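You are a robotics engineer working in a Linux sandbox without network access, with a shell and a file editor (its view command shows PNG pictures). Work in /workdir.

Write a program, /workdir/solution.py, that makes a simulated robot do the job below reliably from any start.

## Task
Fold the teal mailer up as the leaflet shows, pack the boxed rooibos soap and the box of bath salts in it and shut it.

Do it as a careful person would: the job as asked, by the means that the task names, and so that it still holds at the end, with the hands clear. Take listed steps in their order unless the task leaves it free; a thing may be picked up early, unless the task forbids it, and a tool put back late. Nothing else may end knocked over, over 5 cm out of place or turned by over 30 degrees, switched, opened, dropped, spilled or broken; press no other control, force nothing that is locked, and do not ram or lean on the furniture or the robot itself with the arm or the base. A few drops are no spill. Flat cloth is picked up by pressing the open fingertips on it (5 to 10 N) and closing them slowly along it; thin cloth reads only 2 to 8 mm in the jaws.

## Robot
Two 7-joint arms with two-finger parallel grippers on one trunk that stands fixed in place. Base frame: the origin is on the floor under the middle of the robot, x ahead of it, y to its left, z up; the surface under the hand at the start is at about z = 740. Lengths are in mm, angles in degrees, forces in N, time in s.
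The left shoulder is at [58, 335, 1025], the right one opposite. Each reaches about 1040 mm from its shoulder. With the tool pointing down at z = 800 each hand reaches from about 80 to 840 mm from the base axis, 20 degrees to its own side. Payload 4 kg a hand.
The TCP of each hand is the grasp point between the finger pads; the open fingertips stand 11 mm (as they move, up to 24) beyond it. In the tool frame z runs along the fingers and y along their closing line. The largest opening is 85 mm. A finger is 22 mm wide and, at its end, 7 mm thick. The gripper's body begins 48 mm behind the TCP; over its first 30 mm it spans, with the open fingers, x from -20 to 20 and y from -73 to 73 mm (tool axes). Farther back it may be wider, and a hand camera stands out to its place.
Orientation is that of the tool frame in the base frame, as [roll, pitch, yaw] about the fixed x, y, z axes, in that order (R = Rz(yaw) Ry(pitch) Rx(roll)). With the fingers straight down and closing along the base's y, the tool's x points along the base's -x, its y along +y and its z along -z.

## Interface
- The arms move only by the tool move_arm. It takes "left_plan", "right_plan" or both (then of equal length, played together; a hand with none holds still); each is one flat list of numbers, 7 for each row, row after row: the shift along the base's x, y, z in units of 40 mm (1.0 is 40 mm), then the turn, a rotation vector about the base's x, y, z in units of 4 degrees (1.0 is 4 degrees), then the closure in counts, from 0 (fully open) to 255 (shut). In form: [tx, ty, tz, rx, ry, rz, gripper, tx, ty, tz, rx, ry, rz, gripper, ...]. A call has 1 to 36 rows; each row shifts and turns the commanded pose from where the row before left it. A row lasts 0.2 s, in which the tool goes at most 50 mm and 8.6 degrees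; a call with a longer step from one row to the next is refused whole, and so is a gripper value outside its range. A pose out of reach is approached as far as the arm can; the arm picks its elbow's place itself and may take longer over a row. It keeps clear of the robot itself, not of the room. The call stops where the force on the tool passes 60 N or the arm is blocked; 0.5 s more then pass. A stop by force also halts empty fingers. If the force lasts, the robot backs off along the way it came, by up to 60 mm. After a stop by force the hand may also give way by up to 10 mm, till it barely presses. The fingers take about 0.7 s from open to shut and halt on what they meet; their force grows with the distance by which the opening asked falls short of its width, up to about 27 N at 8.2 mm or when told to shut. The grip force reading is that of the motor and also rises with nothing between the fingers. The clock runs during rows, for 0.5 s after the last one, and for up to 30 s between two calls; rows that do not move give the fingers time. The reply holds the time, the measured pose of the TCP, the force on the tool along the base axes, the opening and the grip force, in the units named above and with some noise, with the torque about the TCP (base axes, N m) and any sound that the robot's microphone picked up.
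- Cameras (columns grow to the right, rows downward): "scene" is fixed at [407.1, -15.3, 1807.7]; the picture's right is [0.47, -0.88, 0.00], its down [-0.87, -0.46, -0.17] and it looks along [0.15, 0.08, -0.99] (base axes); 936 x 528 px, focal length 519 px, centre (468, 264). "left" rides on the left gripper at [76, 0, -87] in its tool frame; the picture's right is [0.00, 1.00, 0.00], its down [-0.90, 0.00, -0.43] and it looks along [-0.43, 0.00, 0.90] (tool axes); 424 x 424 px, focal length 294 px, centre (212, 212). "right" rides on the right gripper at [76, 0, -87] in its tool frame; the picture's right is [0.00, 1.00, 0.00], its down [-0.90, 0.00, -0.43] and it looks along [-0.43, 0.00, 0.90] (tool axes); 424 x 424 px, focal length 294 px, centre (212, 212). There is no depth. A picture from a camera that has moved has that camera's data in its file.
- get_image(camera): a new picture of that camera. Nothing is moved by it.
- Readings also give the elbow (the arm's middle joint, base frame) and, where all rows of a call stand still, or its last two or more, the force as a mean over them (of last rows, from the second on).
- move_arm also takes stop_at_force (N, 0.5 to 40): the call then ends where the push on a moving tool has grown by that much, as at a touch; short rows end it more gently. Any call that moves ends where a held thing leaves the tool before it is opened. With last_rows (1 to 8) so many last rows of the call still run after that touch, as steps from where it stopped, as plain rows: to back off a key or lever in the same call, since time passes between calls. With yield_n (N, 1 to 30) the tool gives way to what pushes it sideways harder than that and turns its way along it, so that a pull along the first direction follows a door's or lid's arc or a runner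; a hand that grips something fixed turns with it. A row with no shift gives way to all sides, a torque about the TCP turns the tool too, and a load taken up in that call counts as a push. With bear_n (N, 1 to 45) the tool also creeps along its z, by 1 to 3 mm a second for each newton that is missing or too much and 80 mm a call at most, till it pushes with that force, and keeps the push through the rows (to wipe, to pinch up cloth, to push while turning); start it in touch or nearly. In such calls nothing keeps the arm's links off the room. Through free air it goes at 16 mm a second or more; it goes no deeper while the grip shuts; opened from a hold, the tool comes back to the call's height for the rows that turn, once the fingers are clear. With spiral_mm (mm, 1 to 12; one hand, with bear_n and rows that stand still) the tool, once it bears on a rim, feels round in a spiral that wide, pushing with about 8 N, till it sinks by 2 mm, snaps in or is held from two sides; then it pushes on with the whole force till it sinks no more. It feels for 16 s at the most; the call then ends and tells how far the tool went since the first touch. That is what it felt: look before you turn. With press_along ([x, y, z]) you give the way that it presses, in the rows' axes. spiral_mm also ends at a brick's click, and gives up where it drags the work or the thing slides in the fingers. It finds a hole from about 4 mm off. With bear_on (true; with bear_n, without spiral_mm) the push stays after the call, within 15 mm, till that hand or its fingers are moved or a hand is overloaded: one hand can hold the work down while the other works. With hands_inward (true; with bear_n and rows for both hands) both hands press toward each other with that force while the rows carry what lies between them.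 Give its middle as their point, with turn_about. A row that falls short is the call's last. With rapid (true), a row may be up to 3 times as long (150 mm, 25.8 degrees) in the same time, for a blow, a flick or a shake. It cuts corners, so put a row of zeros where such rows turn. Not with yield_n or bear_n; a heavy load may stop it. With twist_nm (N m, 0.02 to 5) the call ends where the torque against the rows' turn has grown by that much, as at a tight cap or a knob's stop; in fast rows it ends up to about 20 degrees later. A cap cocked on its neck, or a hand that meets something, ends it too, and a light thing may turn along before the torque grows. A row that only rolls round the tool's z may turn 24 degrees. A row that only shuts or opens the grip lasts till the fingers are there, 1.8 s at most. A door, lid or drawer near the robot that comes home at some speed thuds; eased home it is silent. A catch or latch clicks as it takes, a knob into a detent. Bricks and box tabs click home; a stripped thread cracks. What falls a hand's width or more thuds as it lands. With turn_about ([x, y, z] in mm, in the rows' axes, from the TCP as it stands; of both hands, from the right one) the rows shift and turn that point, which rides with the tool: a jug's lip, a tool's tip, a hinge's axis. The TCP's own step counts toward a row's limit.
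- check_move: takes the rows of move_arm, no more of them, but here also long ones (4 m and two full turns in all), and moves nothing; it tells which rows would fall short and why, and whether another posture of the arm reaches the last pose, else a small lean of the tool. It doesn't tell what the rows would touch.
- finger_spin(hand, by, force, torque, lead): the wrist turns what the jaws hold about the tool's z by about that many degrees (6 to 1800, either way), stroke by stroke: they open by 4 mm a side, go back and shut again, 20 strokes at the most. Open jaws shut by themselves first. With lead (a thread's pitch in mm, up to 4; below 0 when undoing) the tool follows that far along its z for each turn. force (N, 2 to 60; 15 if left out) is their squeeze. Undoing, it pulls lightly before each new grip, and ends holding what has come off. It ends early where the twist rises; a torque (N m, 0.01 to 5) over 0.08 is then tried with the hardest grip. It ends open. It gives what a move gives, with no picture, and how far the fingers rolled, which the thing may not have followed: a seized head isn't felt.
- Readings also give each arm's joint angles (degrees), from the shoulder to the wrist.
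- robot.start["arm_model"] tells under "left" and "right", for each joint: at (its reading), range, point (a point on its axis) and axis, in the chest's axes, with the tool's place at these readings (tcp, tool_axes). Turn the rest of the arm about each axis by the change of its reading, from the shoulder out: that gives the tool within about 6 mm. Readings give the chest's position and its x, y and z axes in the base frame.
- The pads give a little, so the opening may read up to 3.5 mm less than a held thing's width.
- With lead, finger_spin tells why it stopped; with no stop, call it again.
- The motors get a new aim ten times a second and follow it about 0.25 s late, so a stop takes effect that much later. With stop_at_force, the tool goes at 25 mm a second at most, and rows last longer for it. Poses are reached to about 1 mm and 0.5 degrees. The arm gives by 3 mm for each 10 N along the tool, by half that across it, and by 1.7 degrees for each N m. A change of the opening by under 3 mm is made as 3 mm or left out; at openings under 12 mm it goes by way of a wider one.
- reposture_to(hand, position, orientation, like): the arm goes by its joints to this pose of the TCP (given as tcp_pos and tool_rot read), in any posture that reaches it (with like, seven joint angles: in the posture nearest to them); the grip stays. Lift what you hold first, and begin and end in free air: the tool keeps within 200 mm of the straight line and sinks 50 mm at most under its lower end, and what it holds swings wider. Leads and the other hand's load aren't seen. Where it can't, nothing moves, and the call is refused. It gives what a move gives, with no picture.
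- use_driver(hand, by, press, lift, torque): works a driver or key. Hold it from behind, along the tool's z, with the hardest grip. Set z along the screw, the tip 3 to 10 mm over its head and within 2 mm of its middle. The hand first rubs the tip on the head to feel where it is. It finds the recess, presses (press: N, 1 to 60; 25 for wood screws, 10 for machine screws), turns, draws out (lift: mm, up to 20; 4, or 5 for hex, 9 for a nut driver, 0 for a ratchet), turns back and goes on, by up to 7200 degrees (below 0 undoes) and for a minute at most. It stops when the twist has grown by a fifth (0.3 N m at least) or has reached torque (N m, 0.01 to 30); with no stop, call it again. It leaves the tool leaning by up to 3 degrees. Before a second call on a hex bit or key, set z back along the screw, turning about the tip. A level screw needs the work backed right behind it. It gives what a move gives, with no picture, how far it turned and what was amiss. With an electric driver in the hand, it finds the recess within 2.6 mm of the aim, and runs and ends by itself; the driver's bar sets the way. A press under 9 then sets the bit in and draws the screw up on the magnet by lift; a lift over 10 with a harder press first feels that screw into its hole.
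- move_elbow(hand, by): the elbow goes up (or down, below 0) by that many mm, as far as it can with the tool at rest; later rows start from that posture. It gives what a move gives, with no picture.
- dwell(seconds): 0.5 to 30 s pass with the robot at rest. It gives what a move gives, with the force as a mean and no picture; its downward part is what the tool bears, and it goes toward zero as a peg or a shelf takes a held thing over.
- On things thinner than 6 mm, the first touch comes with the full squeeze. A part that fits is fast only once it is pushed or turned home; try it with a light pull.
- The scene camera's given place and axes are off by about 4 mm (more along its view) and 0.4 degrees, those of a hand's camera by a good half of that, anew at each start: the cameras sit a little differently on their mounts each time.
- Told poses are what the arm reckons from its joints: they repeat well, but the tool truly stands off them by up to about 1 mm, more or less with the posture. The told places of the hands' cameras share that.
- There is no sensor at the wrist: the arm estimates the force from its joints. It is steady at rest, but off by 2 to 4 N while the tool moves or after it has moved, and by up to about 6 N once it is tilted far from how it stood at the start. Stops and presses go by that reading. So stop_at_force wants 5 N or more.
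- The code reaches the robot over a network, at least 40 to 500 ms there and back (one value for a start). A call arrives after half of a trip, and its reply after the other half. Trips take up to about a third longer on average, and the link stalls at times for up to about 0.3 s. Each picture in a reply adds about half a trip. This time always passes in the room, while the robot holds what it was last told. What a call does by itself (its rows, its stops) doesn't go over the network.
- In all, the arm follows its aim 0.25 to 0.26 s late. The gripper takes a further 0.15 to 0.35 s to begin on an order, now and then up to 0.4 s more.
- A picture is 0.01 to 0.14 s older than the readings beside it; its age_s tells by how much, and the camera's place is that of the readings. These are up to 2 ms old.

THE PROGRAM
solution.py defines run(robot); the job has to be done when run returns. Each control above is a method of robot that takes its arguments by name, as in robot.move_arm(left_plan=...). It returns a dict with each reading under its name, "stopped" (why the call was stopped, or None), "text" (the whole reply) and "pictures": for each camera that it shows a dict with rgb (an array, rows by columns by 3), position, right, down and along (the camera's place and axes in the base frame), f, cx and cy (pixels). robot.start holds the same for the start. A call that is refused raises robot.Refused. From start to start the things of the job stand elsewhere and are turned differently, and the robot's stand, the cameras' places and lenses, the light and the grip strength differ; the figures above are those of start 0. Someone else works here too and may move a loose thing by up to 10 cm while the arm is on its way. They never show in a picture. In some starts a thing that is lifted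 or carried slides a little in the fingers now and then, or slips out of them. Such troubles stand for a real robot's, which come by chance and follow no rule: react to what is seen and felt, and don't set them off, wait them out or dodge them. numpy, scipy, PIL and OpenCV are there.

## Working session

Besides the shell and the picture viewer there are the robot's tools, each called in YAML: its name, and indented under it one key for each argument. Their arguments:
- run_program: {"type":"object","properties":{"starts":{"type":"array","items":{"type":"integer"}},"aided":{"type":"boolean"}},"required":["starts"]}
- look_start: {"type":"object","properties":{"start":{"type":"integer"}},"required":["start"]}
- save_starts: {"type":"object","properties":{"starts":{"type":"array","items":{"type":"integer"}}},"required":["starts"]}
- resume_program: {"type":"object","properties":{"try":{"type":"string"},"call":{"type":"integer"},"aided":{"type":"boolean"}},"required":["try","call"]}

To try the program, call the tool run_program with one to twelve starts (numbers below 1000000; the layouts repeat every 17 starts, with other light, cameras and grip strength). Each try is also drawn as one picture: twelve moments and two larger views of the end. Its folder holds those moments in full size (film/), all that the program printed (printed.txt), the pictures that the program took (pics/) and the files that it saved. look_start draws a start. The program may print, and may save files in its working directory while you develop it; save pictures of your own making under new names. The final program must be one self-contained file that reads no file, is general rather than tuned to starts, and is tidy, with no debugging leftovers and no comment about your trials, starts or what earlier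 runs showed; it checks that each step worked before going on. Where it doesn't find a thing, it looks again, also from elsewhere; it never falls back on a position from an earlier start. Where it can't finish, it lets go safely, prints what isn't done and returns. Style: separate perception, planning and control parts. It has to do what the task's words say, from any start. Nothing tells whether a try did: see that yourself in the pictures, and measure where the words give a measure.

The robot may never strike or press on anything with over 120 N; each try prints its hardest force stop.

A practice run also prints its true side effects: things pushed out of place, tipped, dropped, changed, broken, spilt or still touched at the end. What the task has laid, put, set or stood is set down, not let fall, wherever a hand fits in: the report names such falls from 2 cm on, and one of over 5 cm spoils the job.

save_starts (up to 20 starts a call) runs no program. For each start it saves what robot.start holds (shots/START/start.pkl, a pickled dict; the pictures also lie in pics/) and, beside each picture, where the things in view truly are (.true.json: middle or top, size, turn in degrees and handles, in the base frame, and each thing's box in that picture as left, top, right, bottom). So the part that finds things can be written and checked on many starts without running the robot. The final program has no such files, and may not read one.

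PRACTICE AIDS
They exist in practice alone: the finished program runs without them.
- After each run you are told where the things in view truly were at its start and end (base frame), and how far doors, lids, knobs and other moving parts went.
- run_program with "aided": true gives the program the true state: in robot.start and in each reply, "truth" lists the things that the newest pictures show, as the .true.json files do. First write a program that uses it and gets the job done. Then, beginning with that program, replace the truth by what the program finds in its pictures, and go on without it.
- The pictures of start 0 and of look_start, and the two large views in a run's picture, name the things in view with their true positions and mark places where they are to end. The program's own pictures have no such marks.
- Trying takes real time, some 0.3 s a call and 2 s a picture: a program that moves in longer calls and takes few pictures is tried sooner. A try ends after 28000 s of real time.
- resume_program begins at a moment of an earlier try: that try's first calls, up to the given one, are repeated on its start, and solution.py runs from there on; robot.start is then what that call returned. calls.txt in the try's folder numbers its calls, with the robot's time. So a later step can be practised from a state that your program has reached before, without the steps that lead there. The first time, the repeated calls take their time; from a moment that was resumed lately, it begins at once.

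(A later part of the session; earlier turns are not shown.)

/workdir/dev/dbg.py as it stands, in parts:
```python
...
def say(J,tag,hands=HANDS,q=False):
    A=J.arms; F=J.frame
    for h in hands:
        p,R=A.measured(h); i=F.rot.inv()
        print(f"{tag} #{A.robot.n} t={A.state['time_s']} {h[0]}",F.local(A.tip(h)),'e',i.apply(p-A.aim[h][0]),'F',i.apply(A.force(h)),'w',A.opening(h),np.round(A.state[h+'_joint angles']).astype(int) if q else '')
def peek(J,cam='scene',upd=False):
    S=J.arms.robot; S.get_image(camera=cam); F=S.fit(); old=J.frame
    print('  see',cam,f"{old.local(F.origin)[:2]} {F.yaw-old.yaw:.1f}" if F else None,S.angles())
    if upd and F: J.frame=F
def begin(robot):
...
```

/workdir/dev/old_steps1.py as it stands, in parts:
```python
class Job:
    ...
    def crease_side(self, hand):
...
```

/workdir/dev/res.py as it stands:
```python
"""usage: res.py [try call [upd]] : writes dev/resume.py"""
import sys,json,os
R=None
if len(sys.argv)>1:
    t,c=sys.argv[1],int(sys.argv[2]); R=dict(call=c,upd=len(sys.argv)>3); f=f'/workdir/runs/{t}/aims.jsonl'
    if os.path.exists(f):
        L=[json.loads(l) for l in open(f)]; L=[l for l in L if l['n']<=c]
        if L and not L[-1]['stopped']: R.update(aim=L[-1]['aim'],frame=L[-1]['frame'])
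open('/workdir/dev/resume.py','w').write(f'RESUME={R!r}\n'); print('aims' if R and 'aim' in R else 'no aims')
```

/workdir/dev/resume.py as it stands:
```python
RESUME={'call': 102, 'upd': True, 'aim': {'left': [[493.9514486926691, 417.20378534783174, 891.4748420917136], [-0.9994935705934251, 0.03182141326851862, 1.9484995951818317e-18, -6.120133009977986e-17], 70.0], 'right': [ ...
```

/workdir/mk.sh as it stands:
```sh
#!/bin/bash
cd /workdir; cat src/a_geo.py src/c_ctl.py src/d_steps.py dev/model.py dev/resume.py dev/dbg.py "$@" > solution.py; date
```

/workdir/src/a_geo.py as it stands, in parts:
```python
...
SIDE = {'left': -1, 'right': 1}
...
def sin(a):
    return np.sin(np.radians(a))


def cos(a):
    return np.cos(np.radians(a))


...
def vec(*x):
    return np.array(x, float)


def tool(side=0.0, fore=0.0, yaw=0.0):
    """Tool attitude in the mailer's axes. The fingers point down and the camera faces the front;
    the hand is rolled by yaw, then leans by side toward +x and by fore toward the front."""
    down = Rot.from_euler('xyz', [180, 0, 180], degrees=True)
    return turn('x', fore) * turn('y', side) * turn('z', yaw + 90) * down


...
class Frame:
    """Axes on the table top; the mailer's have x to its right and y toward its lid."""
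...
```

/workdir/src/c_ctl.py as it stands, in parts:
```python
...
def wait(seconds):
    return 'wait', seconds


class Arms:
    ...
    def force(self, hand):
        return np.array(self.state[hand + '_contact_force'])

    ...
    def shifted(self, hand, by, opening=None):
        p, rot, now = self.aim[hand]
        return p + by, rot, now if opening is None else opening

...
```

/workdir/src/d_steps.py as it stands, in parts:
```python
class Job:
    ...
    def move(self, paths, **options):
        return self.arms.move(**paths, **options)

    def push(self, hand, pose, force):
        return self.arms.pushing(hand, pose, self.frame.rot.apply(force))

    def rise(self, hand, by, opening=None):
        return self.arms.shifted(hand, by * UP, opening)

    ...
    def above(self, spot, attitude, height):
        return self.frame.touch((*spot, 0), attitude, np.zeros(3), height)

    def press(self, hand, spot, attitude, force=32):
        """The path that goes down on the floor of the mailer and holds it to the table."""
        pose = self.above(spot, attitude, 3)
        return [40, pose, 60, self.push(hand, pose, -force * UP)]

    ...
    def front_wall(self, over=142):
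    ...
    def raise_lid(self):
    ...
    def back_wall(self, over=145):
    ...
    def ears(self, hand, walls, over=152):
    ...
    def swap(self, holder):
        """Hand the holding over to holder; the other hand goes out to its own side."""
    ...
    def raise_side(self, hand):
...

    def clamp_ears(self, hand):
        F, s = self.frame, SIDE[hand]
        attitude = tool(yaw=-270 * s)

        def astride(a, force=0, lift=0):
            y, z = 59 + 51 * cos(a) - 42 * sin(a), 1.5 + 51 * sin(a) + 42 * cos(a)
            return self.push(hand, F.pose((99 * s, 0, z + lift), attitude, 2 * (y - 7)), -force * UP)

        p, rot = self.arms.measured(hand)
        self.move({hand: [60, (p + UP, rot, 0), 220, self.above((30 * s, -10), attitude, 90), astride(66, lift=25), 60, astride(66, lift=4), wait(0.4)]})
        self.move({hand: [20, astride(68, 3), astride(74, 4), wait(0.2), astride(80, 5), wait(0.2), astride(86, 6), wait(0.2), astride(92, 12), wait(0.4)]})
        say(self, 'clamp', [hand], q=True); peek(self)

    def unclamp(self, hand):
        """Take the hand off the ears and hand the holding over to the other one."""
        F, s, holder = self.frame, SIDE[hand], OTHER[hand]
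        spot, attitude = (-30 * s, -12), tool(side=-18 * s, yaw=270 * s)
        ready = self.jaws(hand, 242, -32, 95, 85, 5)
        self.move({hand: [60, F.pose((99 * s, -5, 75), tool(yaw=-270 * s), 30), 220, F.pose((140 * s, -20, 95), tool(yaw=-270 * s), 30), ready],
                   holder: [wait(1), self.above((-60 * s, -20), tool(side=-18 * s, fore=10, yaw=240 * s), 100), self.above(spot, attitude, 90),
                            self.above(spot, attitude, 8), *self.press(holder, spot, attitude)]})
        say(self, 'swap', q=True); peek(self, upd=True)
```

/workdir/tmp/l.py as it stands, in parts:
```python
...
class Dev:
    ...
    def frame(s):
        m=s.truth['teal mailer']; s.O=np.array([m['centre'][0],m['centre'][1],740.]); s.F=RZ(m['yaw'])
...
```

View /workdir/start0/pics/000_scene.png

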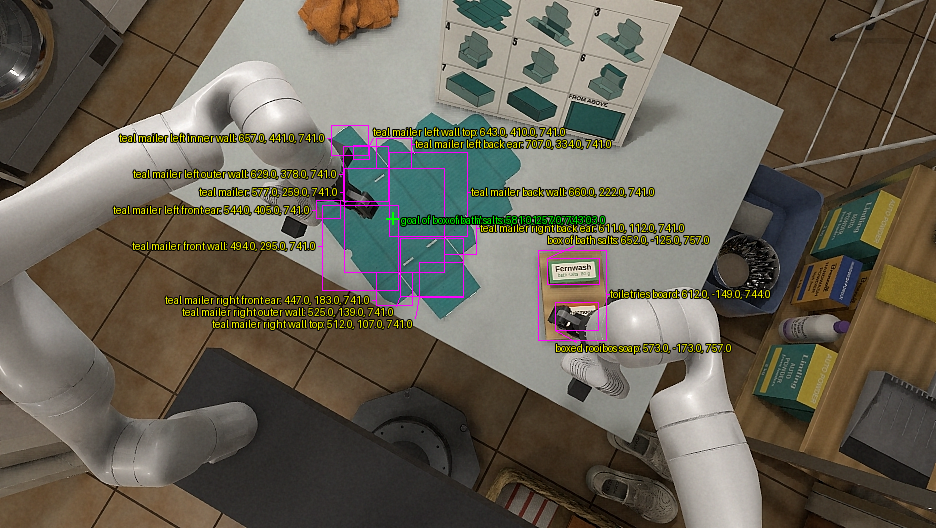

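```bash
cd /workdir && ls tmp | head -80; python3 -c "
from PIL import Image
im=Image.open('start0/pics/000_scene.png').crop((430,0,690,150)).resize((1300,750),Image.LANCZOS); im.save('tmp/leaf_a.png')
im=Image.open('runs/029_start0/pics/150_scene.png').crop((280,100,560,320)).resize((1120,880),Image.LANCZOS); im.save('tmp/b.png')
"; tail -1 runs/029_start0/truth.jsonl | python3 -c "
import json,sys
for t in json.loads(sys.stdin.read())['truth']: print(t)"
```

```text
a.png
fitc.py
geo.py
l.py
m.png
m0.png
m12.png
m6.png
{'name': 'teal mailer', 'centre': [515.0, 247.0, 741.0], 'size': [196.0, 118.0, 3.0], 'yaw': -94.0, 'tilt': 0, 'foot_top_z': [740.0, 743.0]}
{'name': 'boxed rooibos soap', 'centre': [573.0, -173.0, 757.0], 'size': [82.0, 52.0, 19.0], 'yaw': -58.0, 'tilt': 0, 'foot_top_z': [748.0, 767.0]}
{'name': 'teal mailer inside', 'top': [519.0, 246.0, 743.0], 'size': [152.0, 91.0], 'yaw': -94.0}
{'name': 'box of bath salts', 'centre': [652.0, -125.0, 757.0], 'size': [100.0, 46.0, 18.0], 'yaw': -58.0, 'tilt': 0, 'foot_top_z': [748.0, 766.0]}
{'name': 'teal mailer left wall top', 'centre': [522.0, 342.0, 805.0], 'moves': 'turns', 'axis': [1.0, -0.07, 0.0], 'pivot': [522.0, 345.0, 804.0], 'now': 81.6, 'shut_open': [90.0, 0.0]}
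{'name': 'teal mailer right inner wall', 'centre': [509.0, 156.0, 773.0], 'handles': [[509.0, 156.0, 750.0]], 'moves': 'turns', 'axis': [-1.0, 0.07, 0.0], 'pivot': [509.0, 155.0, 804.0], 'now': 88.5, 'shut_open': [90.0, 0.0]}
{'name': 'teal mailer left lid wing', 'centre': [590.0, 352.0, 862.0], 'handles': [[593.0, 375.0, 874.0]], 'moves': 'turns', 'axis': [0.13, -0.01, 0.99], 'pivot': [588.0, 329.0, 860.0], 'now': -0.6, 'shut_open': [90.0, 0.0]}
{'name': 'teal mailer right outer wall', 'centre': [509.0, 148.0, 773.0], 'moves': 'turns', 'axis': [-1.0, 0.07, 0.0], 'pivot': [509.0, 149.0, 741.0], 'now': 89.6, 'shut_open': [90.0, 0.0]}
{'name': 'teal mailer front wall', 'centre': [456.0, 251.0, 773.0], 'moves': 'turns', 'axis': [0.07, 1.0, 0.0], 'pivot': [456.0, 251.0, 741.0], 'now': 89.0, 'shut_open': [90.0, 0.0]}
{'name': 'teal mailer right wall top', 'centre': [509.0, 152.0, 804.0], 'moves': 'turns', 'axis': [-1.0, 0.07, 0.0], 'pivot': [509.0, 148.0, 804.0], 'now': 90.9, 'shut_open': [90.0, 0.0]}
{'name': 'teal mailer back wall', 'centre': [575.0, 243.0, 773.0], 'moves': 'turns', 'axis': [-0.07, -1.0, 0.0], 'pivot': [574.0, 243.0, 741.0], 'now': 88.9, 'shut_open': [90.0, 0.0]}
{'name': 'teal mailer left inner wall', 'centre': [521.0, 338.0, 774.0], 'handles': [[521.0, 338.0, 751.0]], 'moves': 'turns', 'axis': [1.0, -0.07, 0.0], 'pivot': [521.0, 339.0, 806.0], 'now': 97.7, 'shut_open': [90.0, 0.0]}
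{'name': 'teal mailer left outer wall', 'centre': [522.0, 345.0, 773.0], 'moves': 'turns', 'axis': [1.0, -0.07, 0.0], 'pivot': [522.0, 345.0, 741.0], 'now': 89.6, 'shut_open': [90.0, 0.0]}
{'name': 'teal mailer left back ear', 'centre': [555.0, 339.0, 772.0], 'handles': [[534.0, 341.0, 769.0]], 'moves': 'turns', 'axis': [0.02, 0.0, 1.0], 'pivot': [581.0, 337.0, 774.0], 'now': 89.5, 'shut_open': [90.0, 0.0]}
{'name': 'teal mailer left front ear', 'centre': [488.0, 344.0, 772.0], 'handles': [[509.0, 343.0, 769.0]], 'moves': 'turns', 'axis': [0.02, 0.0, -1.0], 'pivot': [462.0, 345.0, 774.0], 'now': 89.5, 'shut_open': [90.0, 0.0]}
{'name': 'teal mailer lid', 'centre': [582.0, 242.0, 861.0], 'moves': 'turns', 'axis': [-0.07, -1.0, 0.0], 'pivot': [575.0, 243.0, 804.0], 'now': -6.2, 'shut_open': [90.0, 0.0]}
```

View /workdir/runs/029_start0/film.png

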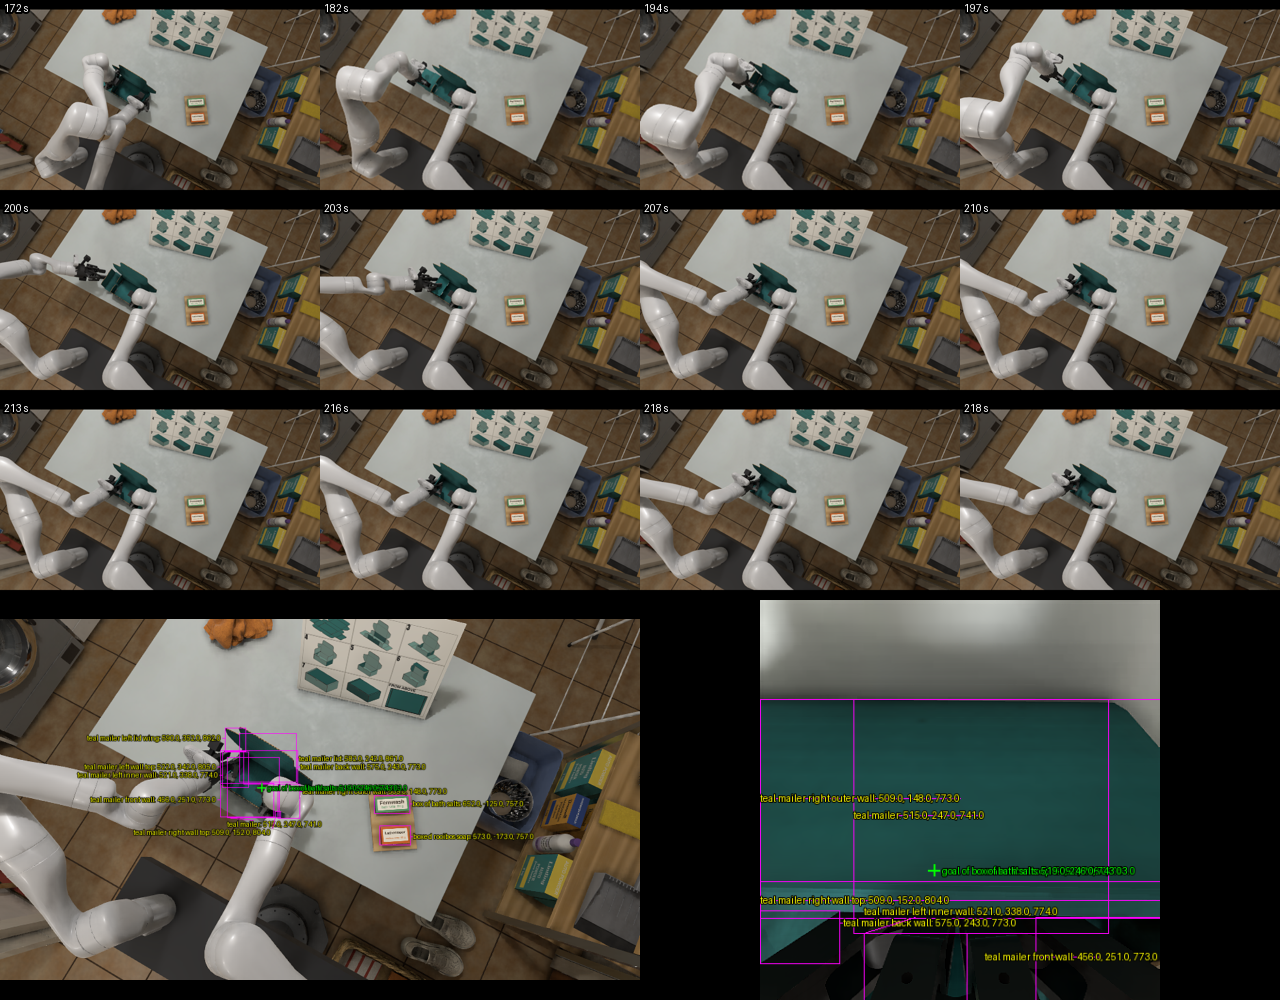

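```bash
cd /workdir && cat runs/028_start0/printed.txt | cut -c1-190; grep -n "def crease_side" -A48 dev/old_steps1.py; grep -h -A1 "" runs/024_start0/printed.txt runs/025_start0/printed.txt runs/026_start0/printed.txt | grep -E "see" | cut -c1-150 | head -60
```

```text
swap #90 t=178.9 l [-199.7  -32.    97.6] e [-0.1 -0.  -1.1] F [-0.1 -0.9  0.9] w 85.1 [  1  36  30 101 -27  53  46]
swap #90 t=178.9 r [ 30.1 -10.4   5.5] e [-4.1  6.5 23.2] F [-0.1  0.8 30.7] w 0.0 [ 70  70  59  69 -78  66 -99]
  see scene [ 0.2 -0.1] 0.1 bw=91 fw=90 lfe=81 lid=-6 rfe=90 riw=88 row=90 rwt=91
push #92 t=181.5 l [-189.6  -31.5    3.4] e [-6.3  1.   0.7] F [-9.3 -0.9  3. ] w 85.6 [ -2  45  23 105 -34  39  50]
51 #93 t=184.2 l [-166.9  -32.    54.3] e [-2.8  0.7  0.2] F [-4.9 -1.1  2. ] w 85.1 
  see scene [ 0.1 -0. ] 0.2 bw=91 fw=90 lbe=78 lfe=81 liw=25 lwt=25 lid=-6 rfe=90 riw=88 row=90 rwt=91
under #95 t=186.1 l [-199.3  -31.5    6. ] e [ 0.3  0.4 -1.3] F [ 0.5 -0.4  0.8] w 85.1 
  see scene [ 0.1 -0.1] 0.2 bw=91 fw=90 lbe=78 lfe=81 liw=7 lwt=7 lid=-6 rfe=90 riw=88 row=90 rwt=91
pinch #97 t=189.4 l [-165.4  -32.5   40.2] e [ 1.7 -0.5 -0.6] F [ 3.1 -0.3  1.3] w 3.3 
  see scene [-0.1 -0.1] 0.2 bw=91 fw=90 lbe=78 lfe=81 liw=31 low=6 lwt=52 lid=-6 rfe=90 riw=88 row=90 rwt=91
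lifted #99 t=194.1 l [-110.7  -32.1  108.3] e [-0.4 -0.1 -0.6] F [-1.3 -1.8 -8.3] w 2.9 
  see scene [-0.7 -0.1] 0.2 bw=87 fw=89 lbe=88 lfe=88 liw=2 low=76 lwt=8 lid=-6 rfe=90 riw=88 row=90 rwt=91
off #101 t=196.6 l [-171.1  -32.3  134.9] e [-1.1 -0.3 -0.4] F [ 0.1  0.2 -0.4] w 70.8 
  see scene [-1.5  0. ] -0.2 bw=87 fw=89 lfe=84 liw=13 low=36 lwt=22 lid=-6 rfe=90 riw=88 row=90 rwt=91
near #103 t=200.0 l [-169.9   12.8   75.3] e [-0.3  0.4 -0.8] F [-0.3 -4.2  0.8] w 55.7 [-60  57 -26 100 -45  51 100]
  see scene [-1.5  0. ] -0.2 bw=87 fw=89 lbe=84 lfe=86 liw=13 low=49 lwt=26 lid=-6 rfe=90 riw=88 row=90 rwt=91
up #105 t=202.8 l [-81.1  17.6  66.7] e [-0.2  0.1 -0.5] F [-0.3 -1.1  2.8] w 46.4 [-65  58 -52 124 -80   5 129]
  see scene [-1.5  0. ] -0.2 bw=87 fw=89 lbe=90 lfe=90 liw=27 low=89 lwt=63 lid=-6 rfe=90 riw=88 row=90 rwt=91
60 #107 t=206.6 l [-89.5  24.7  30.3] e [ 1.4 -0.3  4. ] F [ 1.9 -3.7 10.8] w 23.5 [-46  68 -65 139 -40 -62  70]
  see scene [-0.5  0.3] -0.2 bw=88 fw=89 lbe=90 lfe=90 liw=62 low=90 lwt=98 lid=-6 rfe=90 riw=88 row=90 rwt=91
shut #109 t=208.9 l [-90.3  24.7  30.4] e [ 5.4 -0.5  7.3] F [ 5.7 -5.1 17.8] w 22.4 
  see scene [-0.7  0.3] -0.2 bw=88 fw=89 lbe=89 lfe=90 liw=66 low=89 lwt=96 lid=-6 rfe=90 riw=88 row=90 rwt=91
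down #111 t=211.0 l [-89.4  25.   25.1] e [ 6.9  4.2 24. ] F [ 7.1 -4.2 48.6] w 24.0 
  see scene [-0.9  0.3] -0.3 bw=88 fw=89 lbe=90 lfe=90 liw=69 low=89 lwt=93 lid=-6 rfe=90 riw=88 row=90 rwt=91
open #113 t=213.2 l [-89.1  20.6  16.2] e [ 7.4  1.  15.8] F [ 4.9 -4.  35.8] w 27.5 
  see scene [-1.3  0.2] -0.2 bw=88 fw=89 lbe=90 lfe=90 liw=73 low=90 lwt=90 lid=-6 rfe=90 riw=88 row=90 rwt=91
off #115 t=215.1 l [-94.3  24.3  98.2] e [ 0.4 -0.7 -1.8] F [-0.3 -0.8 -0.4] w 24.9 
  see scene [-1.5  0. ] -0.2 bw=88 fw=89 lbe=85 lfe=86 liw=41 low=51 lid=-6 rfe=90 riw=88 row=90 rwt=91
163:    def crease_side(self, hand):
164-        F, s, y = self.frame, SIDE[hand], -3
165-
166-        def on_inner(a, force=0, r=64.5, lift=0):
167-            attitude = tool(side=s * (5 + 20 * np.clip(a / 60 - 1, 0, 1)), yaw=-270 * s)
168-            out, normal = vec(s * cos(a), 0, sin(a)), vec(-s * sin(a), 0, cos(a))
169-            point = vec(165 * s, y, 1.5 + 5 * np.clip(a / 90, 0, 1)) + r * out - 1.5 * normal
170-            height = max(-1, point[2] - (1 if force else 9)) + lift
171-            return self.push(hand, F.touch(point, attitude, (-s, 0, 0), height), -force * out + min(1, a / 3) * normal)
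172-
173-        start = on_inner(0, r=74, lift=40)
174-        self.move({hand: [start, on_inner(0, r=74, lift=8), 20, on_inner(0, r=74), 30, on_inner(0, 10)]})
175-        say(self, 'push', [hand], q=True)
176-        self.move({hand: [12, on_inner(3, 10), 40] + [on_inner(a, 10 - a / 8) for a in range(7, 36, 7)]})
177-        say(self, '35', [hand]); peek(self)
178-        self.move({hand: [70, on_inner(48, r=58), on_inner(60, r=52)]})
179-        say(self, '60', [hand]); peek(self)
180-        self.move({hand: [70] + [on_inner(a, r=48) for a in range(75, 106, 15)]})
181-        say(self, '105', [hand]); peek(self)
182-        self.move({hand: [70] + [on_inner(a, r=48) for a in range(120, 151, 15)]})
183-        say(self, '150', [hand]); peek(self)
184-        self.move({hand: [wait(1), 120, on_inner(125, r=48), on_inner(95, r=48), on_inner(60, r=48)]})
185-        say(self, 'back', [hand]); peek(self)
186-
187-    def raise_side(self, hand):
188-        F, s, y = self.frame, SIDE[hand], -3
189-        attitude = tool(side=s * 15, yaw=-270 * s)
190-
191-        def on_outer(a, r, force=0, lift=0):
192-            out, normal = vec(s * cos(a), 0, sin(a)), vec(-s * sin(a), 0, cos(a))
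193-            point = vec(98.2 * s, y, 1.5) + r * out - 1.5 * normal
194-            height = max(-1, point[2] - (1 if force else 7)) + lift
195-            return self.push(hand, F.touch(point, attitude, (-s, 0, 0), height), -force * out + min(3, a / 3) * normal)
196-
197-        self.move({hand: [on_outer(0, 82, lift=8), 20, on_outer(0, 78), 30, on_outer(0, 68, 10)]})
198-        say(self, 'push', [hand], q=True); peek(self)
199-        self.move({hand: [12, on_outer(3, 68, 10), 40] + [on_outer(a, 68, 9) for a in range(7, 43, 7)]})
200-        say(self, '42', [hand]); peek(self)
201-        self.move({hand: [100, on_outer(30, 78), on_outer(15, 80), on_outer(3, 78)]})
202-        say(self, 'under', [hand]); peek(self)
203-        self.move({hand: [70, on_outer(12, 60), on_outer(28, 53), on_outer(45, 48), on_outer(60, 48)]})
204-        say(self, '60', [hand]); peek(self)
205-        self.move({hand: [70, on_outer(75, 48), on_outer(90, 48)]})
206-        say(self, '90', [hand]); peek(self)
207-        self.move({hand: [wait(2), 100, on_outer(60, 50), on_outer(40, 75)]})
208-        say(self, 'off', [hand]); peek(self)
209-
210-    def roll_side(self, hand):
211-        F, s, y = self.frame, SIDE[hand], 25
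  see scene [-0.2  0. ] -0.0 bw=66 fw=72 lbe=82 lfe=84 rbe=83 rfe=84 riw=14 row=3 rwt=14
  see scene [-3.7  1.4] 0.8 bw=66 fw=72 lbe=81 lfe=84 rbe=83 rfe=84 riw=52 rwt=3
  see scene [-3.9  1.4] 0.9 bw=66 fw=72 lbe=81 lfe=84 rbe=83 rfe=84 riw=103
  see scene [-3.9  1.4] 0.9 bw=66 fw=72 lbe=81 lfe=84 rbe=83 rfe=84 riw=133
  see scene [-3.7  1.4] 0.8 bw=66 fw=72 lbe=81 lfe=84 rbe=83 rfe=84 riw=71 rwt=4
  see scene [-3.7  1.5] 0.7 bw=66 fw=72 lbe=81 lfe=84 rbe=83 rfe=84 riw=92
  see scene [-3.9  1.4] 0.7 bw=66 fw=72 lbe=81 lfe=84 rbe=83 rfe=84 riw=98 row=21
  see scene [-3.9  1.4] 0.7 bw=66 fw=72 lbe=81 lfe=84 rbe=83 rfe=84 riw=71 row=10 rwt=4
  see scene [-3.9  1.4] 0.7 bw=66 fw=72 lbe=81 lfe=84 rbe=83 rfe=84 riw=70 row=62
  see scene [-3.9  1.4] 0.7 bw=66 fw=72 lbe=81 lfe=84 rbe=89 rfe=89 riw=70 row=88
  see scene [-3.9  1.4] 0.7 bw=66 fw=72 lbe=81 lfe=84 rbe=83 rfe=84 riw=70 row=46
  see scene [ 0.1 -0. ] -0.1 bw=66 fw=72 lbe=81 lfe=84 rbe=83 rfe=84 riw=87 row=60 rwt=6
  see scene [ 0.1 -0. ] -0.1 bw=66 fw=72 lbe=81 lfe=84 rbe=88 rfe=88 riw=88 row=87 rwt=6
  see scene [ 0.1 -0. ] -0.1 bw=66 fw=72 lbe=81 lfe=84 rbe=93 rfe=94 riw=110 row=92 rwt=8
  see scene [ 0.1 -0. ] -0.1 bw=66 fw=72 lbe=81 lfe=84 rbe=90 rfe=90 riw=113 row=90 rwt=10
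  see scene [ 0.3 -0. ] -0.1 bw=66 fw=72 lbe=81 lfe=84 rbe=90 rfe=90 riw=112 row=90 rwt=10
  see scene [ 0.3 -0. ] -0.1 bw=66 fw=72 lbe=81 lfe=84 rbe=90 rfe=90 riw=112 row=90 rwt=11
  see scene [0.3 0.1] -0.0 bw=66 fw=72 lbe=81 lfe=84 rbe=90 rfe=90 riw=112 row=90 rwt=12
  see scene [ 1.3 -0.1] 0.1 bw=68 fw=72 lbe=81 lfe=84 rbe=105 rfe=89 riw=95 row=88 rwt=9
  see scene [-0.2 -0.2] 0.1 bw=92 fw=92 lbe=81 lfe=84 rbe=88 rfe=88 riw=70 row=44 rwt=4
  see scene [-0.2 -0.2] 0.1 bw=92 fw=92 lbe=81 lfe=84 rbe=88 rfe=88 riw=70 row=44 rwt=4
  see scene [-0.  0.] -0.0 bw=92 fw=92 lbe=81 lfe=84 rfe=89 riw=87 row=60 rwt=6
  see scene [-0.  -0.2] -0.1 bw=92 fw=92 lbe=81 lfe=84 rfe=89 riw=90 row=87 rwt=6
  see scene [-3.  -0.6] -0.6 bw=92 fw=92 lbe=84 lfe=88 lid=-7 rfe=90 riw=118 row=88 rwt=9
  see scene [-2.8 -0.6] -0.7 bw=92 fw=92 lbe=84 lfe=87 lid=-7 rfe=90 riw=140 row=90 rwt=11
  see scene [-0.6 -1.1] -0.6 bw=92 fw=92 lbe=81 lfe=85 rfe=90 riw=137 row=90 rwt=20
  see scene [ 2.2 -1. ] -0.4 bw=92 fw=92 lbe=78 lfe=82 lid=-7 rfe=90 riw=134 row=90 rwt=30
  see scene [ 2.2 -1. ] -0.4 bw=91 fw=91 lbe=78 lfe=82 lid=-7 rfe=90 riw=126 row=90 rwt=50
  see scene [ 2.  -0.9] -0.3 bw=91 fw=91 lbe=78 lfe=82 lid=-7 rfe=90 riw=120 row=90 rwt=59
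  see scene [ 2.2 -1.2] -0.4 bw=91 fw=92 lbe=78 lfe=82 lid=-7 rfe=90 riw=114 row=89 rwt=44
```

```bash
cd /workdir && cp src/d_steps.py dev/old_steps2.py && python3 - <<'EOF'
import re
s=open('src/d_steps.py').read()
a=s.index("    def raise_side(self, hand):"); b=s.index("    def clamp_ears(self, hand):")
new='''    def raise_side(self, hand):
        F, s, y = self.frame, SIDE[hand], -3

        def at(x, z, lean, force=(0, 0)):
            attitude = tool(side=s * lean, yaw=-270 * s)
            pose = F.pose(vec(s * x, y, z) + 11 * vec(s * cos(lean), 0, -sin(lean)), attitude)
            return self.push(hand, pose, vec(s * force[0], 0, force[1]))

        def on_end(a, push=0, r=61.5, lap=2, lean=None):
            lean = -a / 4 if lean is None else lean
            out, normal = vec(cos(a), sin(a)), vec(-sin(a), cos(a))
            point = vec(168, 1.5 + min(1.5, a / 15)) + r * out - 1.5 * normal - lap * vec(sin(lean), cos(lean))
            return at(point[0], max(point[1], 11 * sin(lean) - 0.7), lean, -push * out + min(1.5, a / 3) * normal)

        def on_face(outer, inner, r=45):
            a = outer + inner
            point = vec(98.2, 1.5) + 70 * vec(cos(outer), sin(outer)) + r * vec(cos(a), sin(a)) - 1.5 * vec(-sin(a), cos(a))
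            return at(*point, 20 - outer / 5)

        self.move({hand: [at(242, 60, 0), at(242, 8, 0), 20, on_end(0, r=72), 30, on_end(0, 10)]})
        say(self, 'push', [hand], q=True)
        self.move({hand: [12, on_end(3, 10), 45] + [on_end(a, 11) for a in range(9, 59, 7)]})
        say(self, '58', [hand]); peek(self)
        self.move({hand: [100, on_end(45, r=68), on_end(25, r=74, lap=8, lean=5), on_end(10, r=72, lap=10, lean=15)]})
        say(self, 'under', [hand]); peek(self)
        self.move({hand: [70] + [on_end(a, lap=16, lean=20) for a in range(22, 71, 12)] + [on_face(0, a) for a in (85, 100, 115)]})
        say(self, '115', [hand]); peek(self)
        self.move({hand: [70] + [on_face(b, 115 - b / 8, 48) for b in range(10, 81, 10)] + [wait(0.6)]})
        say(self, 'lifted', [hand], q=True); peek(self)
        self.move({hand: [120, on_face(70, 80, 50), on_face(55, 65, 55), on_face(40, 50, 60), 220, at(200, 130, 10)]})
        say(self, 'off', [hand]); peek(self)

    def on_side(self, hand, x, z, lean=0, opening=0, press=0, y=25):
        return self.jaws(hand, x, y, z, opening, lean, 40, (0, -press))

    def roll_side(self, hand):
        def jaws(*args):
            return self.on_side(hand, *args)

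        def by_inner(x, z, lean, opening):
            return jaws(x + opening * cos(lean), z - opening * sin(lean) * cos(40), lean, opening)

        self.move({hand: [by_inner(190, 125, 30, 55), by_inner(165, 100, 45, 55), 90, by_inner(130, 98, 45, 55)]})
        say(self, 'near', [hand], q=True); peek(self)
        self.move({hand: [90, by_inner(100, 100, 45, 55), by_inner(75, 92, 42, 52), by_inner(61, 76, 30, 46)]})
        say(self, 'up', [hand], q=True); peek(self)
        self.move({hand: [40, jaws(100, 55, 12, 42), jaws(100, 50, 0, 38), jaws(100, 43, 0, 32), jaws(100, 40, 0, 25), jaws(100, 40, 0, 18),
                          jaws(95, 38, 0, 0), wait(0.8)]})
        say(self, 'shut', [hand], q=True); peek(self)
        self.move({hand: [jaws(102, 38, 0, 16), wait(0.4), 50, jaws(102, 27, 0, 16), jaws(95, 27, 0, 0), wait(0.8)]})
        say(self, 'shut2', [hand]); peek(self)
        self.move({hand: [25, jaws(95, 19, 0, 0, 33), wait(0.2)]})
        say(self, 'down', [hand]); peek(self)
        self.move({hand: [self.arms.shifted(hand, np.zeros(3), 25), wait(0.6)]})
        say(self, 'open', [hand]); peek(self)
        self.move({hand: [60, jaws(107, 30, 0, 25)]})
        say(self, 'off', [hand]); peek(self)

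'''
s=s[:a]+new+s[b:]
a=s.index("    def unclamp(self, hand):")
s=s[:a]+'''    def carry(self, goal):
        """Take the left hand off the ears and let the right one slide the mailer to goal by its wall."""
        F = self.frame
        self.move(dict(right=[self.on_side('right', 107, 32, 0, 25), self.on_side('right', 95, 32), wait(0.8)],
                       left=[wait(1), 60, F.pose((-99, -5, 75), tool(yaw=270), 30), 220, F.pose((-140, -20, 100), tool(yaw=270))]))
        self.frame = goal
        self.move(dict(right=[80, self.on_side('right', 95, 32), wait(0.2), self.on_side('right', 107, 32, 0, 25), wait(0.4), 150, self.on_side('right', 107, 95, 0, 25, y=-20)],
                       left=[goal.pose((-231, -3, 100), tool(yaw=270))]))
        say(self, 'carried', q=True); peek(self, upd=True)
        spot, attitude = (30, -12), tool(side=18, yaw=-270)
        self.move(dict(right=[self.above((60, -20), tool(side=18, fore=10, yaw=-240), 100), self.above(spot, attitude, 90),
                              self.above(spot, attitude, 8), *self.press('right', spot, attitude)]))
        say(self, 'hold', q=True)
'''
open('src/d_steps.py','w').write(s)
EOF
cat > dev/e9.py <<'EOF'
def run(robot):
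    J=begin(robot)
    J.front_wall(); J.raise_lid()
    J.back_wall()
    walls={-1:78,1:72}
    J.ears('left',walls)
    J.swap('left')
    J.ears('right',walls)
    J.raise_side('right'); J.clamp_ears('left'); J.roll_side('right')
    J.carry(Frame(535,160,-90))
    J.raise_side('left')
    J.roll_side('left')
EOF
python3 dev/res.py; ./mk.sh dev/e9.py; python3 dev/fake.py 0 495 250
cat > dev/e8.py <<'EOF'
def run(robot):
    J=begin(robot)
    J.carry(Frame(535,160,-90))
    J.raise_side('left')
    J.roll_side('left')
EOF
python3 dev/res.py 027_start0 88 upd; ./mk.sh dev/e8.py
```

```text
no aims
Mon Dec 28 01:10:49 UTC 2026
  !! front_wall:241 left short 0 margin J4=12 [-17  39 -36 133  60  25 110]
  !! front_wall:244 left short 0 margin J4=12 [-19  41 -39 130  58  29 112]
  !! roll_side:397 left short 0 margin J4=9 [ -9  46 -33 135 -38 -47  33]
  !! roll_side:400 left short 0 margin J4=10 [-10  49 -34 135 -38 -50  34]
  !! roll_side:402 left short 0 margin J4=9 [-10  55 -34 136 -34 -56  31]
  !! roll_side:404 left short 0 margin J4=9 [-10  55 -34 136 -34 -56  31]
  !! roll_side:406 left short 0 margin J4=10 [-11  49 -35 135 -38 -49  34]
time 175.00000000000006
aims
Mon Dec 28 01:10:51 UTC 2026
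```

resume_program:
  try: "027_start0"
  call: 88
  aided: true

```text
start 0: the program ran to its end; ended at 221 s after 29 calls; force stops 0; side effects: gift mailer is still touched; gift mailer front is still touched; picture: runs/030_start0/film.png
truly, at the start (base frame, mm): teal mailer middle [577.0, 259.0, 741.0], turned -113.0 degrees; boxed rooibos soap middle [573.0, -173.0, 757.0], turned -58.0 degrees; teal mailer inside top [581.0, 257.0, 743.0], turned -113.0 degrees; box of bath salts middle [652.0, -125.0, 757.0], turned -58.0 degrees; teal mailer front wall middle [494.0, 295.0, 741.0], turned to 0.0 degrees (shut 90.0, open 0.0); toiletries board middle [612.0, -149.0, 744.0], turned -58.0 degrees; teal mailer left front ear middle [544.0, 405.0, 741.0], turned to -0.0 degrees (shut 90.0, open 0.0); teal mailer right front ear middle [447.0, 183.0, 741.0], turned to -0.0 degrees (shut 90.0, open 0.0); teal mailer left outer wall middle [629.0, 378.0, 741.0], turned to -0.0 degrees (shut 90.0, open 0.0); teal mailer right outer wall middle [525.0, 139.0, 741.0], turned to -0.0 degrees (shut 90.0, open 0.0); teal mailer back wall middle [660.0, 222.0, 741.0], turned to -0.0 degrees (shut 90.0, open 0.0); teal mailer left wall top middle [643.0, 410.0, 741.0], turned to 0.0 degrees (shut 90.0, open 0.0); teal mailer right wall top middle [512.0, 107.0, 741.0], turned to 0.0 degrees (shut 90.0, open 0.0); teal mailer left back ear middle [707.0, 334.0, 741.0], turned to 0.0 degrees (shut 90.0, open 0.0); teal mailer right back ear middle [611.0, 112.0, 741.0], turned to 0.0 degrees (shut 90.0, open 0.0); teal mailer left inner wall middle [657.0, 441.0, 741.0], turned to 0.0 degrees (shut 90.0, open 0.0)
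truly, at the end (base frame, mm): teal mailer middle [533.0, 160.0, 741.0], turned -89.0 degrees; boxed rooibos soap middle [573.0, -173.0, 757.0], turned -58.0 degrees; teal mailer inside top [537.0, 160.0, 743.0], turned -89.0 degrees; box of bath salts middle [652.0, -125.0, 757.0], turned -58.0 degrees; teal mailer left back ear middle [565.0, 259.0, 772.0], turned to 81.6 degrees (shut 90.0, open 0.0); teal mailer left front ear middle [499.0, 258.0, 772.0], turned to 81.8 degrees (shut 90.0, open 0.0); teal mailer right inner wall middle [534.0, 68.0, 774.0], turned to 89.9 degrees (shut 90.0, open 0.0); teal mailer left outer wall middle [532.0, 290.0, 742.0], turned to 0.2 degrees (shut 90.0, open 0.0); teal mailer front wall middle [474.0, 159.0, 773.0], turned to 89.9 degrees (shut 90.0, open 0.0); teal mailer right outer wall middle [534.0, 61.0, 773.0], turned to 89.6 degrees (shut 90.0, open 0.0); teal mailer right wall top middle [534.0, 64.0, 805.0], turned to 89.5 degrees (shut 90.0, open 0.0); teal mailer back wall middle [592.0, 160.0, 773.0], turned to 90.2 degrees (shut 90.0, open 0.0); teal mailer left wall top middle [532.0, 324.0, 742.0], turned to 0.3 degrees (shut 90.0, open 0.0); teal mailer left lid wing middle [597.0, 271.0, 862.0], turned to -0.6 degrees (shut 90.0, open 0.0); teal mailer left inner wall middle [532.0, 347.0, 766.0], turned to 50.5 degrees (shut 90.0, open 0.0); teal mailer lid middle [598.0, 160.0, 862.0], turned to -6.0 degrees (shut 90.0, open 0.0)
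truly, parts that move: teal mailer front wall turns from 90 (shut) to 0 (open) degrees: 0 at the start, 0 to 91.2 on the way, 89.9 at the end; teal mailer left front ear turns from 90 (shut) to 0 (open) degrees: -0 at the start, -0 to 88 on the way, 81.8 at the end; teal mailer right front ear turns from 90 (shut) to 0 (open) degrees: -0 at the start, -0 to -0 on the way, -0 at the end; teal mailer left outer wall turns from 90 (shut) to 0 (open) degrees: -0 at the start, -0.1 to 10.9 on the way, 0.2 at the end; teal mailer right outer wall turns from 90 (shut) to 0 (open) degrees: -0 at the start, -0 to 89.7 on the way, 89.6 at the end; teal mailer back wall turns from 90 (shut) to 0 (open) degrees: -0 at the start, -0 to 91 on the way, 90.2 at the end; teal mailer left wall top turns from 90 (shut) to 0 (open) degrees: 0 at the start, 0 to 13.5 on the way, 0.3 at the end; teal mailer right wall top turns from 90 (shut) to 0 (open) degrees: 0 at the start, 0 to 91.1 on the way, 89.5 at the end
4  56  97 -40  62 -47]
hold #92 t=183.7 r [ 29.3 -11.2   5.7] e [-4.3  6.9 21. ] F [-1.5  1.5 26.3] w 0.0 [ 63  65  54  78 -76  65 -82]
push #93 t=186.6 l [-240.6   -3.5   -0.3] e [-7.3 -0.2  1. ] F [-10.6  -0.5   3.8] w 0.0 [ 22  53  49 102 -50  50 -40]
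58 #94 t=189.2 l [-211.9   -4.8   53.6] e [-4.8 -0.   3.4] F [-7.5 -1.4  9.2] w 0.0 
  see scene [ 1.8 -0.6] 0.2 bw=91 fw=89 lbe=77 lfe=81 liw=50 lwt=7 lid=-6 riw=90 row=90 rwt=90
under #96 t=191.3 l [-246.7   -2.5    2.3] e [0.4 0.3 0.8] F [-0.9 -1.7  4.4] w 0.0 
  see scene [ 1.8 -0.6] 0.2 bw=91 fw=89 lbe=77 lfe=81 liw=22 lid=-6 riw=90 row=90 rwt=90
115 #98 t=194.0 l [-161.1   -3.8   38.9] e [-0.2 -0.7 -0.2] F [-2.3 -1.8  1.7] w 0.0 
  see scene [ 1.8 -0.6] 0.1 bw=90 fw=89 lbe=78 lfe=81 liw=96 low=11 lwt=13 lid=-6 riw=90 row=90 rwt=90
lifted #100 t=197.2 l [-73.6  -4.   65.9] e [-0.3 -1.  -1. ] F [0.  0.1 0. ] w 0.0 [ 39  45  50  99 -45  58 -61]
  see scene [ 1.7 -0.7] 0.2 bw=90 fw=89 lbe=78 lfe=81 liw=50 lid=-6 riw=90 row=90 rwt=90
off #102 t=199.7 l [-210.7   -3.7  127.2] e [ 0.  -0.6 -0.9] F [-0.3 -2.7 -1.6] w 0.0 
  see scene [ 1.7 -0.7] 0.2 bw=90 fw=89 lbe=78 lfe=81 liw=50 lid=-6 riw=90 row=90 rwt=90
near #104 t=204.6 l [-149.    12.    82.4] e [ 0.6 -0.5 -0.7] F [-0.8 -2.3 -0.9] w 55.7 [-52  53 -28 116 -69  38 115]
  see scene [ 1.7 -0.7] 0.2 bw=90 fw=89 lbe=78 lfe=81 liw=50 lid=-6 riw=90 row=90 rwt=90
up #106 t=207.1 l [-80.6  17.9  66.6] e [ 0.4  0.3 -0.6] F [-0.3 -1.4  2.3] w 46.4 [ -30   45  -22  131 -128   32  155]
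  see scene [ 1.7 -0.7] 0.2 bw=90 fw=89 lbe=81 lfe=81 liw=50 lid=-6 riw=90 row=90 rwt=90
shut #108 t=210.7 l [-93.8  24.5  38.6] e [ 1.2 -0.6  0.6] F [ 0.9 -3.5  5.5] w 2.9 [  37   43   31  137 -168   35  146]
  see scene [ 1.7 -0.6] 0.2 bw=90 fw=89 lbe=90 lfe=81 liw=50 lid=-6 riw=90 row=90 rwt=90
shut2 #110 t=213.5 l [-93.9  25.8  26.4] e [ 1.1  0.7 -0.6] F [ 2.1 -1.5  0.9] w 2.9 
  see scene [ 1.7 -0.7] 0.2 bw=90 fw=89 lbe=90 lfe=88 liw=50 lid=-6 riw=90 row=90 rwt=90
down #112 t=215.8 l [-94.2  26.8  24.9] e [ 2.8  7.4 24. ] F [ 1.5 -2.  49.7] w 3.3 
  see scene [ 1.7 -0.7] 0.2 bw=91 fw=91 lbe=89 lfe=88 liw=50 lid=-6 riw=90 row=90 rwt=90
open #114 t=219.3 l [-94.8  25.7  25.6] e [ 2.4  6.7 24.7] F [-0.  -1.7  0.2] w 24.9 
  see scene [ 1.4 -1.6] 0.2 bw=90 fw=90 lbe=82 lfe=82 liw=50 lid=-6 riw=90 row=90 rwt=90
off #116 t=220.8 l [-94.3  25.   29.5] e [ 0.3 -0.1 -0.6] F [ 0.2 -1.7  0. ] w 24.9 
  see scene [ 1.4 -1.6] 0.2 bw=90 fw=90 lbe=82 lfe=82 liw=50 lid=-6 riw=90 row=90 rwt=90
```

```bash
cd /workdir && ls runs/030_start0/film; cat runs/030_start0/calls.txt | tail -32 | cut -c1-160; python3 - <<'EOF'
from PIL import Image
import glob
fs=sorted(glob.glob('runs/030_start0/film/*.png'))[2:8]
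W=Image.new('RGB',(1500,900))
for k,f in enumerate(fs):
    im=Image.open(f); s=im.width/936
    W.paste(im.crop((int(300*s),int(130*s),int(522*s),int(330*s))).resize((500,450),Image.LANCZOS),((k%3)*500,(k//3)*450))
W.save('tmp/m.png')
EOF
```

```text
00_172s.png
01_172s.png
02_189s.png
03_189s.png
04_194s.png
05_197s.png
06_205s.png
07_207s.png
08_214s.png
09_216s.png
10_221s.png
11_221s.png
86 169.4 s get_image
87 172.0 s move_arm
88 172.1 s get_image
89 175.4 s move_arm
90 179.1 s move_arm
91 179.2 s get_image
92 183.7 s move_arm
93 186.6 s move_arm
94 189.2 s move_arm
95 189.4 s get_image
96 191.3 s move_arm
97 191.5 s get_image
98 194.0 s move_arm
99 194.1 s get_image
100 197.2 s move_arm
101 197.4 s get_image
102 199.7 s move_arm
103 199.9 s get_image
104 204.6 s move_arm
105 204.7 s get_image
106 207.1 s move_arm
107 207.2 s get_image
108 210.7 s move_arm
109 210.8 s get_image
110 213.5 s move_arm
111 213.7 s get_image
112 215.8 s move_arm
113 215.9 s get_image
114 219.3 s move_arm
115 219.5 s get_image
116 220.8 s move_arm
117 221.0 s get_image
```

View /workdir/tmp/m.png

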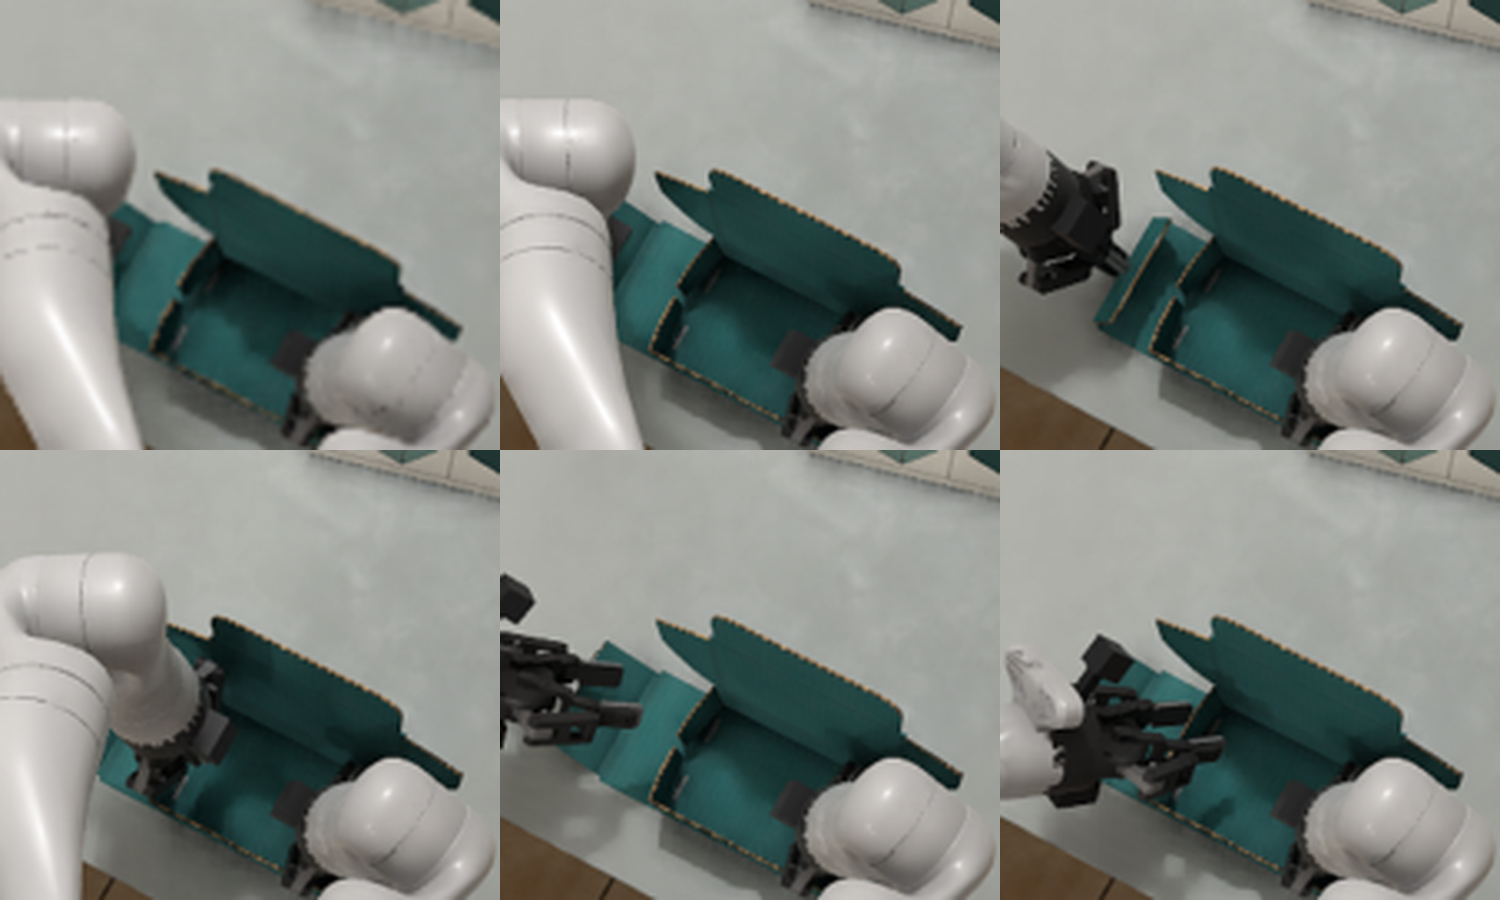

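```bash
cd /workdir && python3 - <<'EOF'
s=open('src/d_steps.py').read()
a=s.index("    def raise_side(self, hand):"); b=s.index("    def on_side(self")
new='''    def crease_side(self, hand):
        F, s = self.frame, SIDE[hand]

        def on_end(a, push=0, r=61.5, lift=0):
            lean = -a / 4
            out, normal = vec(s * cos(a), 0, sin(a)), vec(-s * sin(a), 0, cos(a))
            point = vec(168 * s, -3, 1.5 + min(1.5, a / 15)) + r * out - 1.5 * normal
            tip = point + 11 * vec(s * cos(lean), 0, -sin(lean)) - 2 * vec(s * sin(lean), 0, cos(lean))
            tip[2] = max(tip[2], -0.7) + lift
            return self.push(hand, F.pose(tip, tool(side=s * lean, yaw=-270 * s)), -push * out + min(1.5, a / 3) * normal)

        self.move({hand: [on_end(0, r=72, lift=60), on_end(0, r=72, lift=8), 20, on_end(0, r=72), 30, on_end(0, 10)]})
        say(self, 'push', [hand], q=True)
        self.move({hand: [12, on_end(3, 10), 45] + [on_end(a, 11) for a in range(9, 59, 7)] + [100, on_end(45, r=68), on_end(25, r=90)]})
        say(self, 'creased', [hand]); peek(self)

    def raise_side(self, hand):
        F, s = self.frame, SIDE[hand]

        def pinched(outer, total, opening=0, pull=0, back=0):
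            point = vec(98.2, 1.5) + 70 * vec(cos(outer), sin(outer)) + (40 + back) * vec(cos(total), sin(total))
            pose = F.pose((s * point[0], -28, point[1]), tool(side=s * (90 - total), yaw=-180 * s), opening)
            return self.push(hand, pose, pull * vec(s * cos(outer), 0, sin(outer)))

        start = pinched(0, 50, 50, back=22)
        self.move({hand: [F.pose((262 * s, -28, 45), tool(side=20 * s, yaw=-180 * s), 50), self.shift(start, (14 * s, 0, -14)), 70,
                          self.shift(pinched(0, 50, 50), (3 * s, 0, 0)), pinched(0, 50, 30), pinched(0, 50, 14), pinched(0, 50), wait(0.6)]})
        say(self, 'pinch', [hand], q=True); peek(self)
        self.move({hand: [70] + [pinched(0, a, pull=7) for a in (55, 70, 85, 100)] + [wait(0.4)]})
        say(self, '100', [hand]); peek(self)
        self.move({hand: [70] + [pinched(b, 105, pull=2) for b in range(12, 85, 12)] + [wait(1)]})
        say(self, 'lifted', [hand], q=True); peek(self)
        self.move({hand: [100, pinched(65, 100), pinched(50, 95), pinched(50, 95, 50), wait(0.4), 220, pinched(45, 85, 50, back=45)]})
        say(self, 'off', [hand]); peek(self)

    def shift(self, pose, by):
        return pose[0] + self.frame.rot.apply(by), *pose[1:]

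'''
s=s[:a]+new+s[b:]
a=s.index("        def by_inner(x, z, lean, opening):"); b=s.index("        self.move({hand: [jaws(102, 38, 0, 16)")
s=s[:a]+'''        self.move({hand: [jaws(235, 105, 25, 85), jaws(240, 48, 45, 85), 90, jaws(165, 50, 45, 85), jaws(135, 49, 45, 80)]})
        say(self, 'near', [hand], q=True); peek(self)
        self.move({hand: [70, jaws(115, 50, 45, 68), jaws(101, 52, 40, 55), jaws(100, 53, 25, 47)]})
        say(self, 'up', [hand], q=True); peek(self)
        self.move({hand: [40, jaws(100, 53, 12, 42), jaws(100, 50, 0, 38), jaws(100, 43, 0, 32), jaws(100, 40, 0, 25), jaws(100, 40, 0, 18),
                          jaws(95, 38, 0, 0), wait(0.8)]})
        say(self, 'shut', [hand], q=True); peek(self)
'''+s[b:]
open('src/d_steps.py','w').write(s)
EOF
sed -i "s/J.raise_side('right');/J.crease_side('right'); J.raise_side('right');/; s/    J.raise_side('left')/    J.crease_side('left'); J.raise_side('left')/; s/535,160/560,130/" dev/e9.py
python3 dev/res.py; ./mk.sh dev/e9.py; python3 dev/fake.py 0 495 250
cat > dev/e8.py <<'EOF'
def run(robot):
    J=begin(robot)
    J.move(dict(left=[J.rise('left',25)]))
    J.raise_side('left')
    J.roll_side('left')
EOF
python3 dev/res.py 030_start0 97 upd; ./mk.sh dev/e8.py
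```

```text
no aims
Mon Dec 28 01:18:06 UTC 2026
  !! front_wall:241 left short 0 margin J4=12 [-17  39 -36 133  60  25 110]
  !! front_wall:244 left short 0 margin J4=12 [-19  41 -39 130  58  29 112]
time 184.79999999999998
aims
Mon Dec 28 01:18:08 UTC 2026
```

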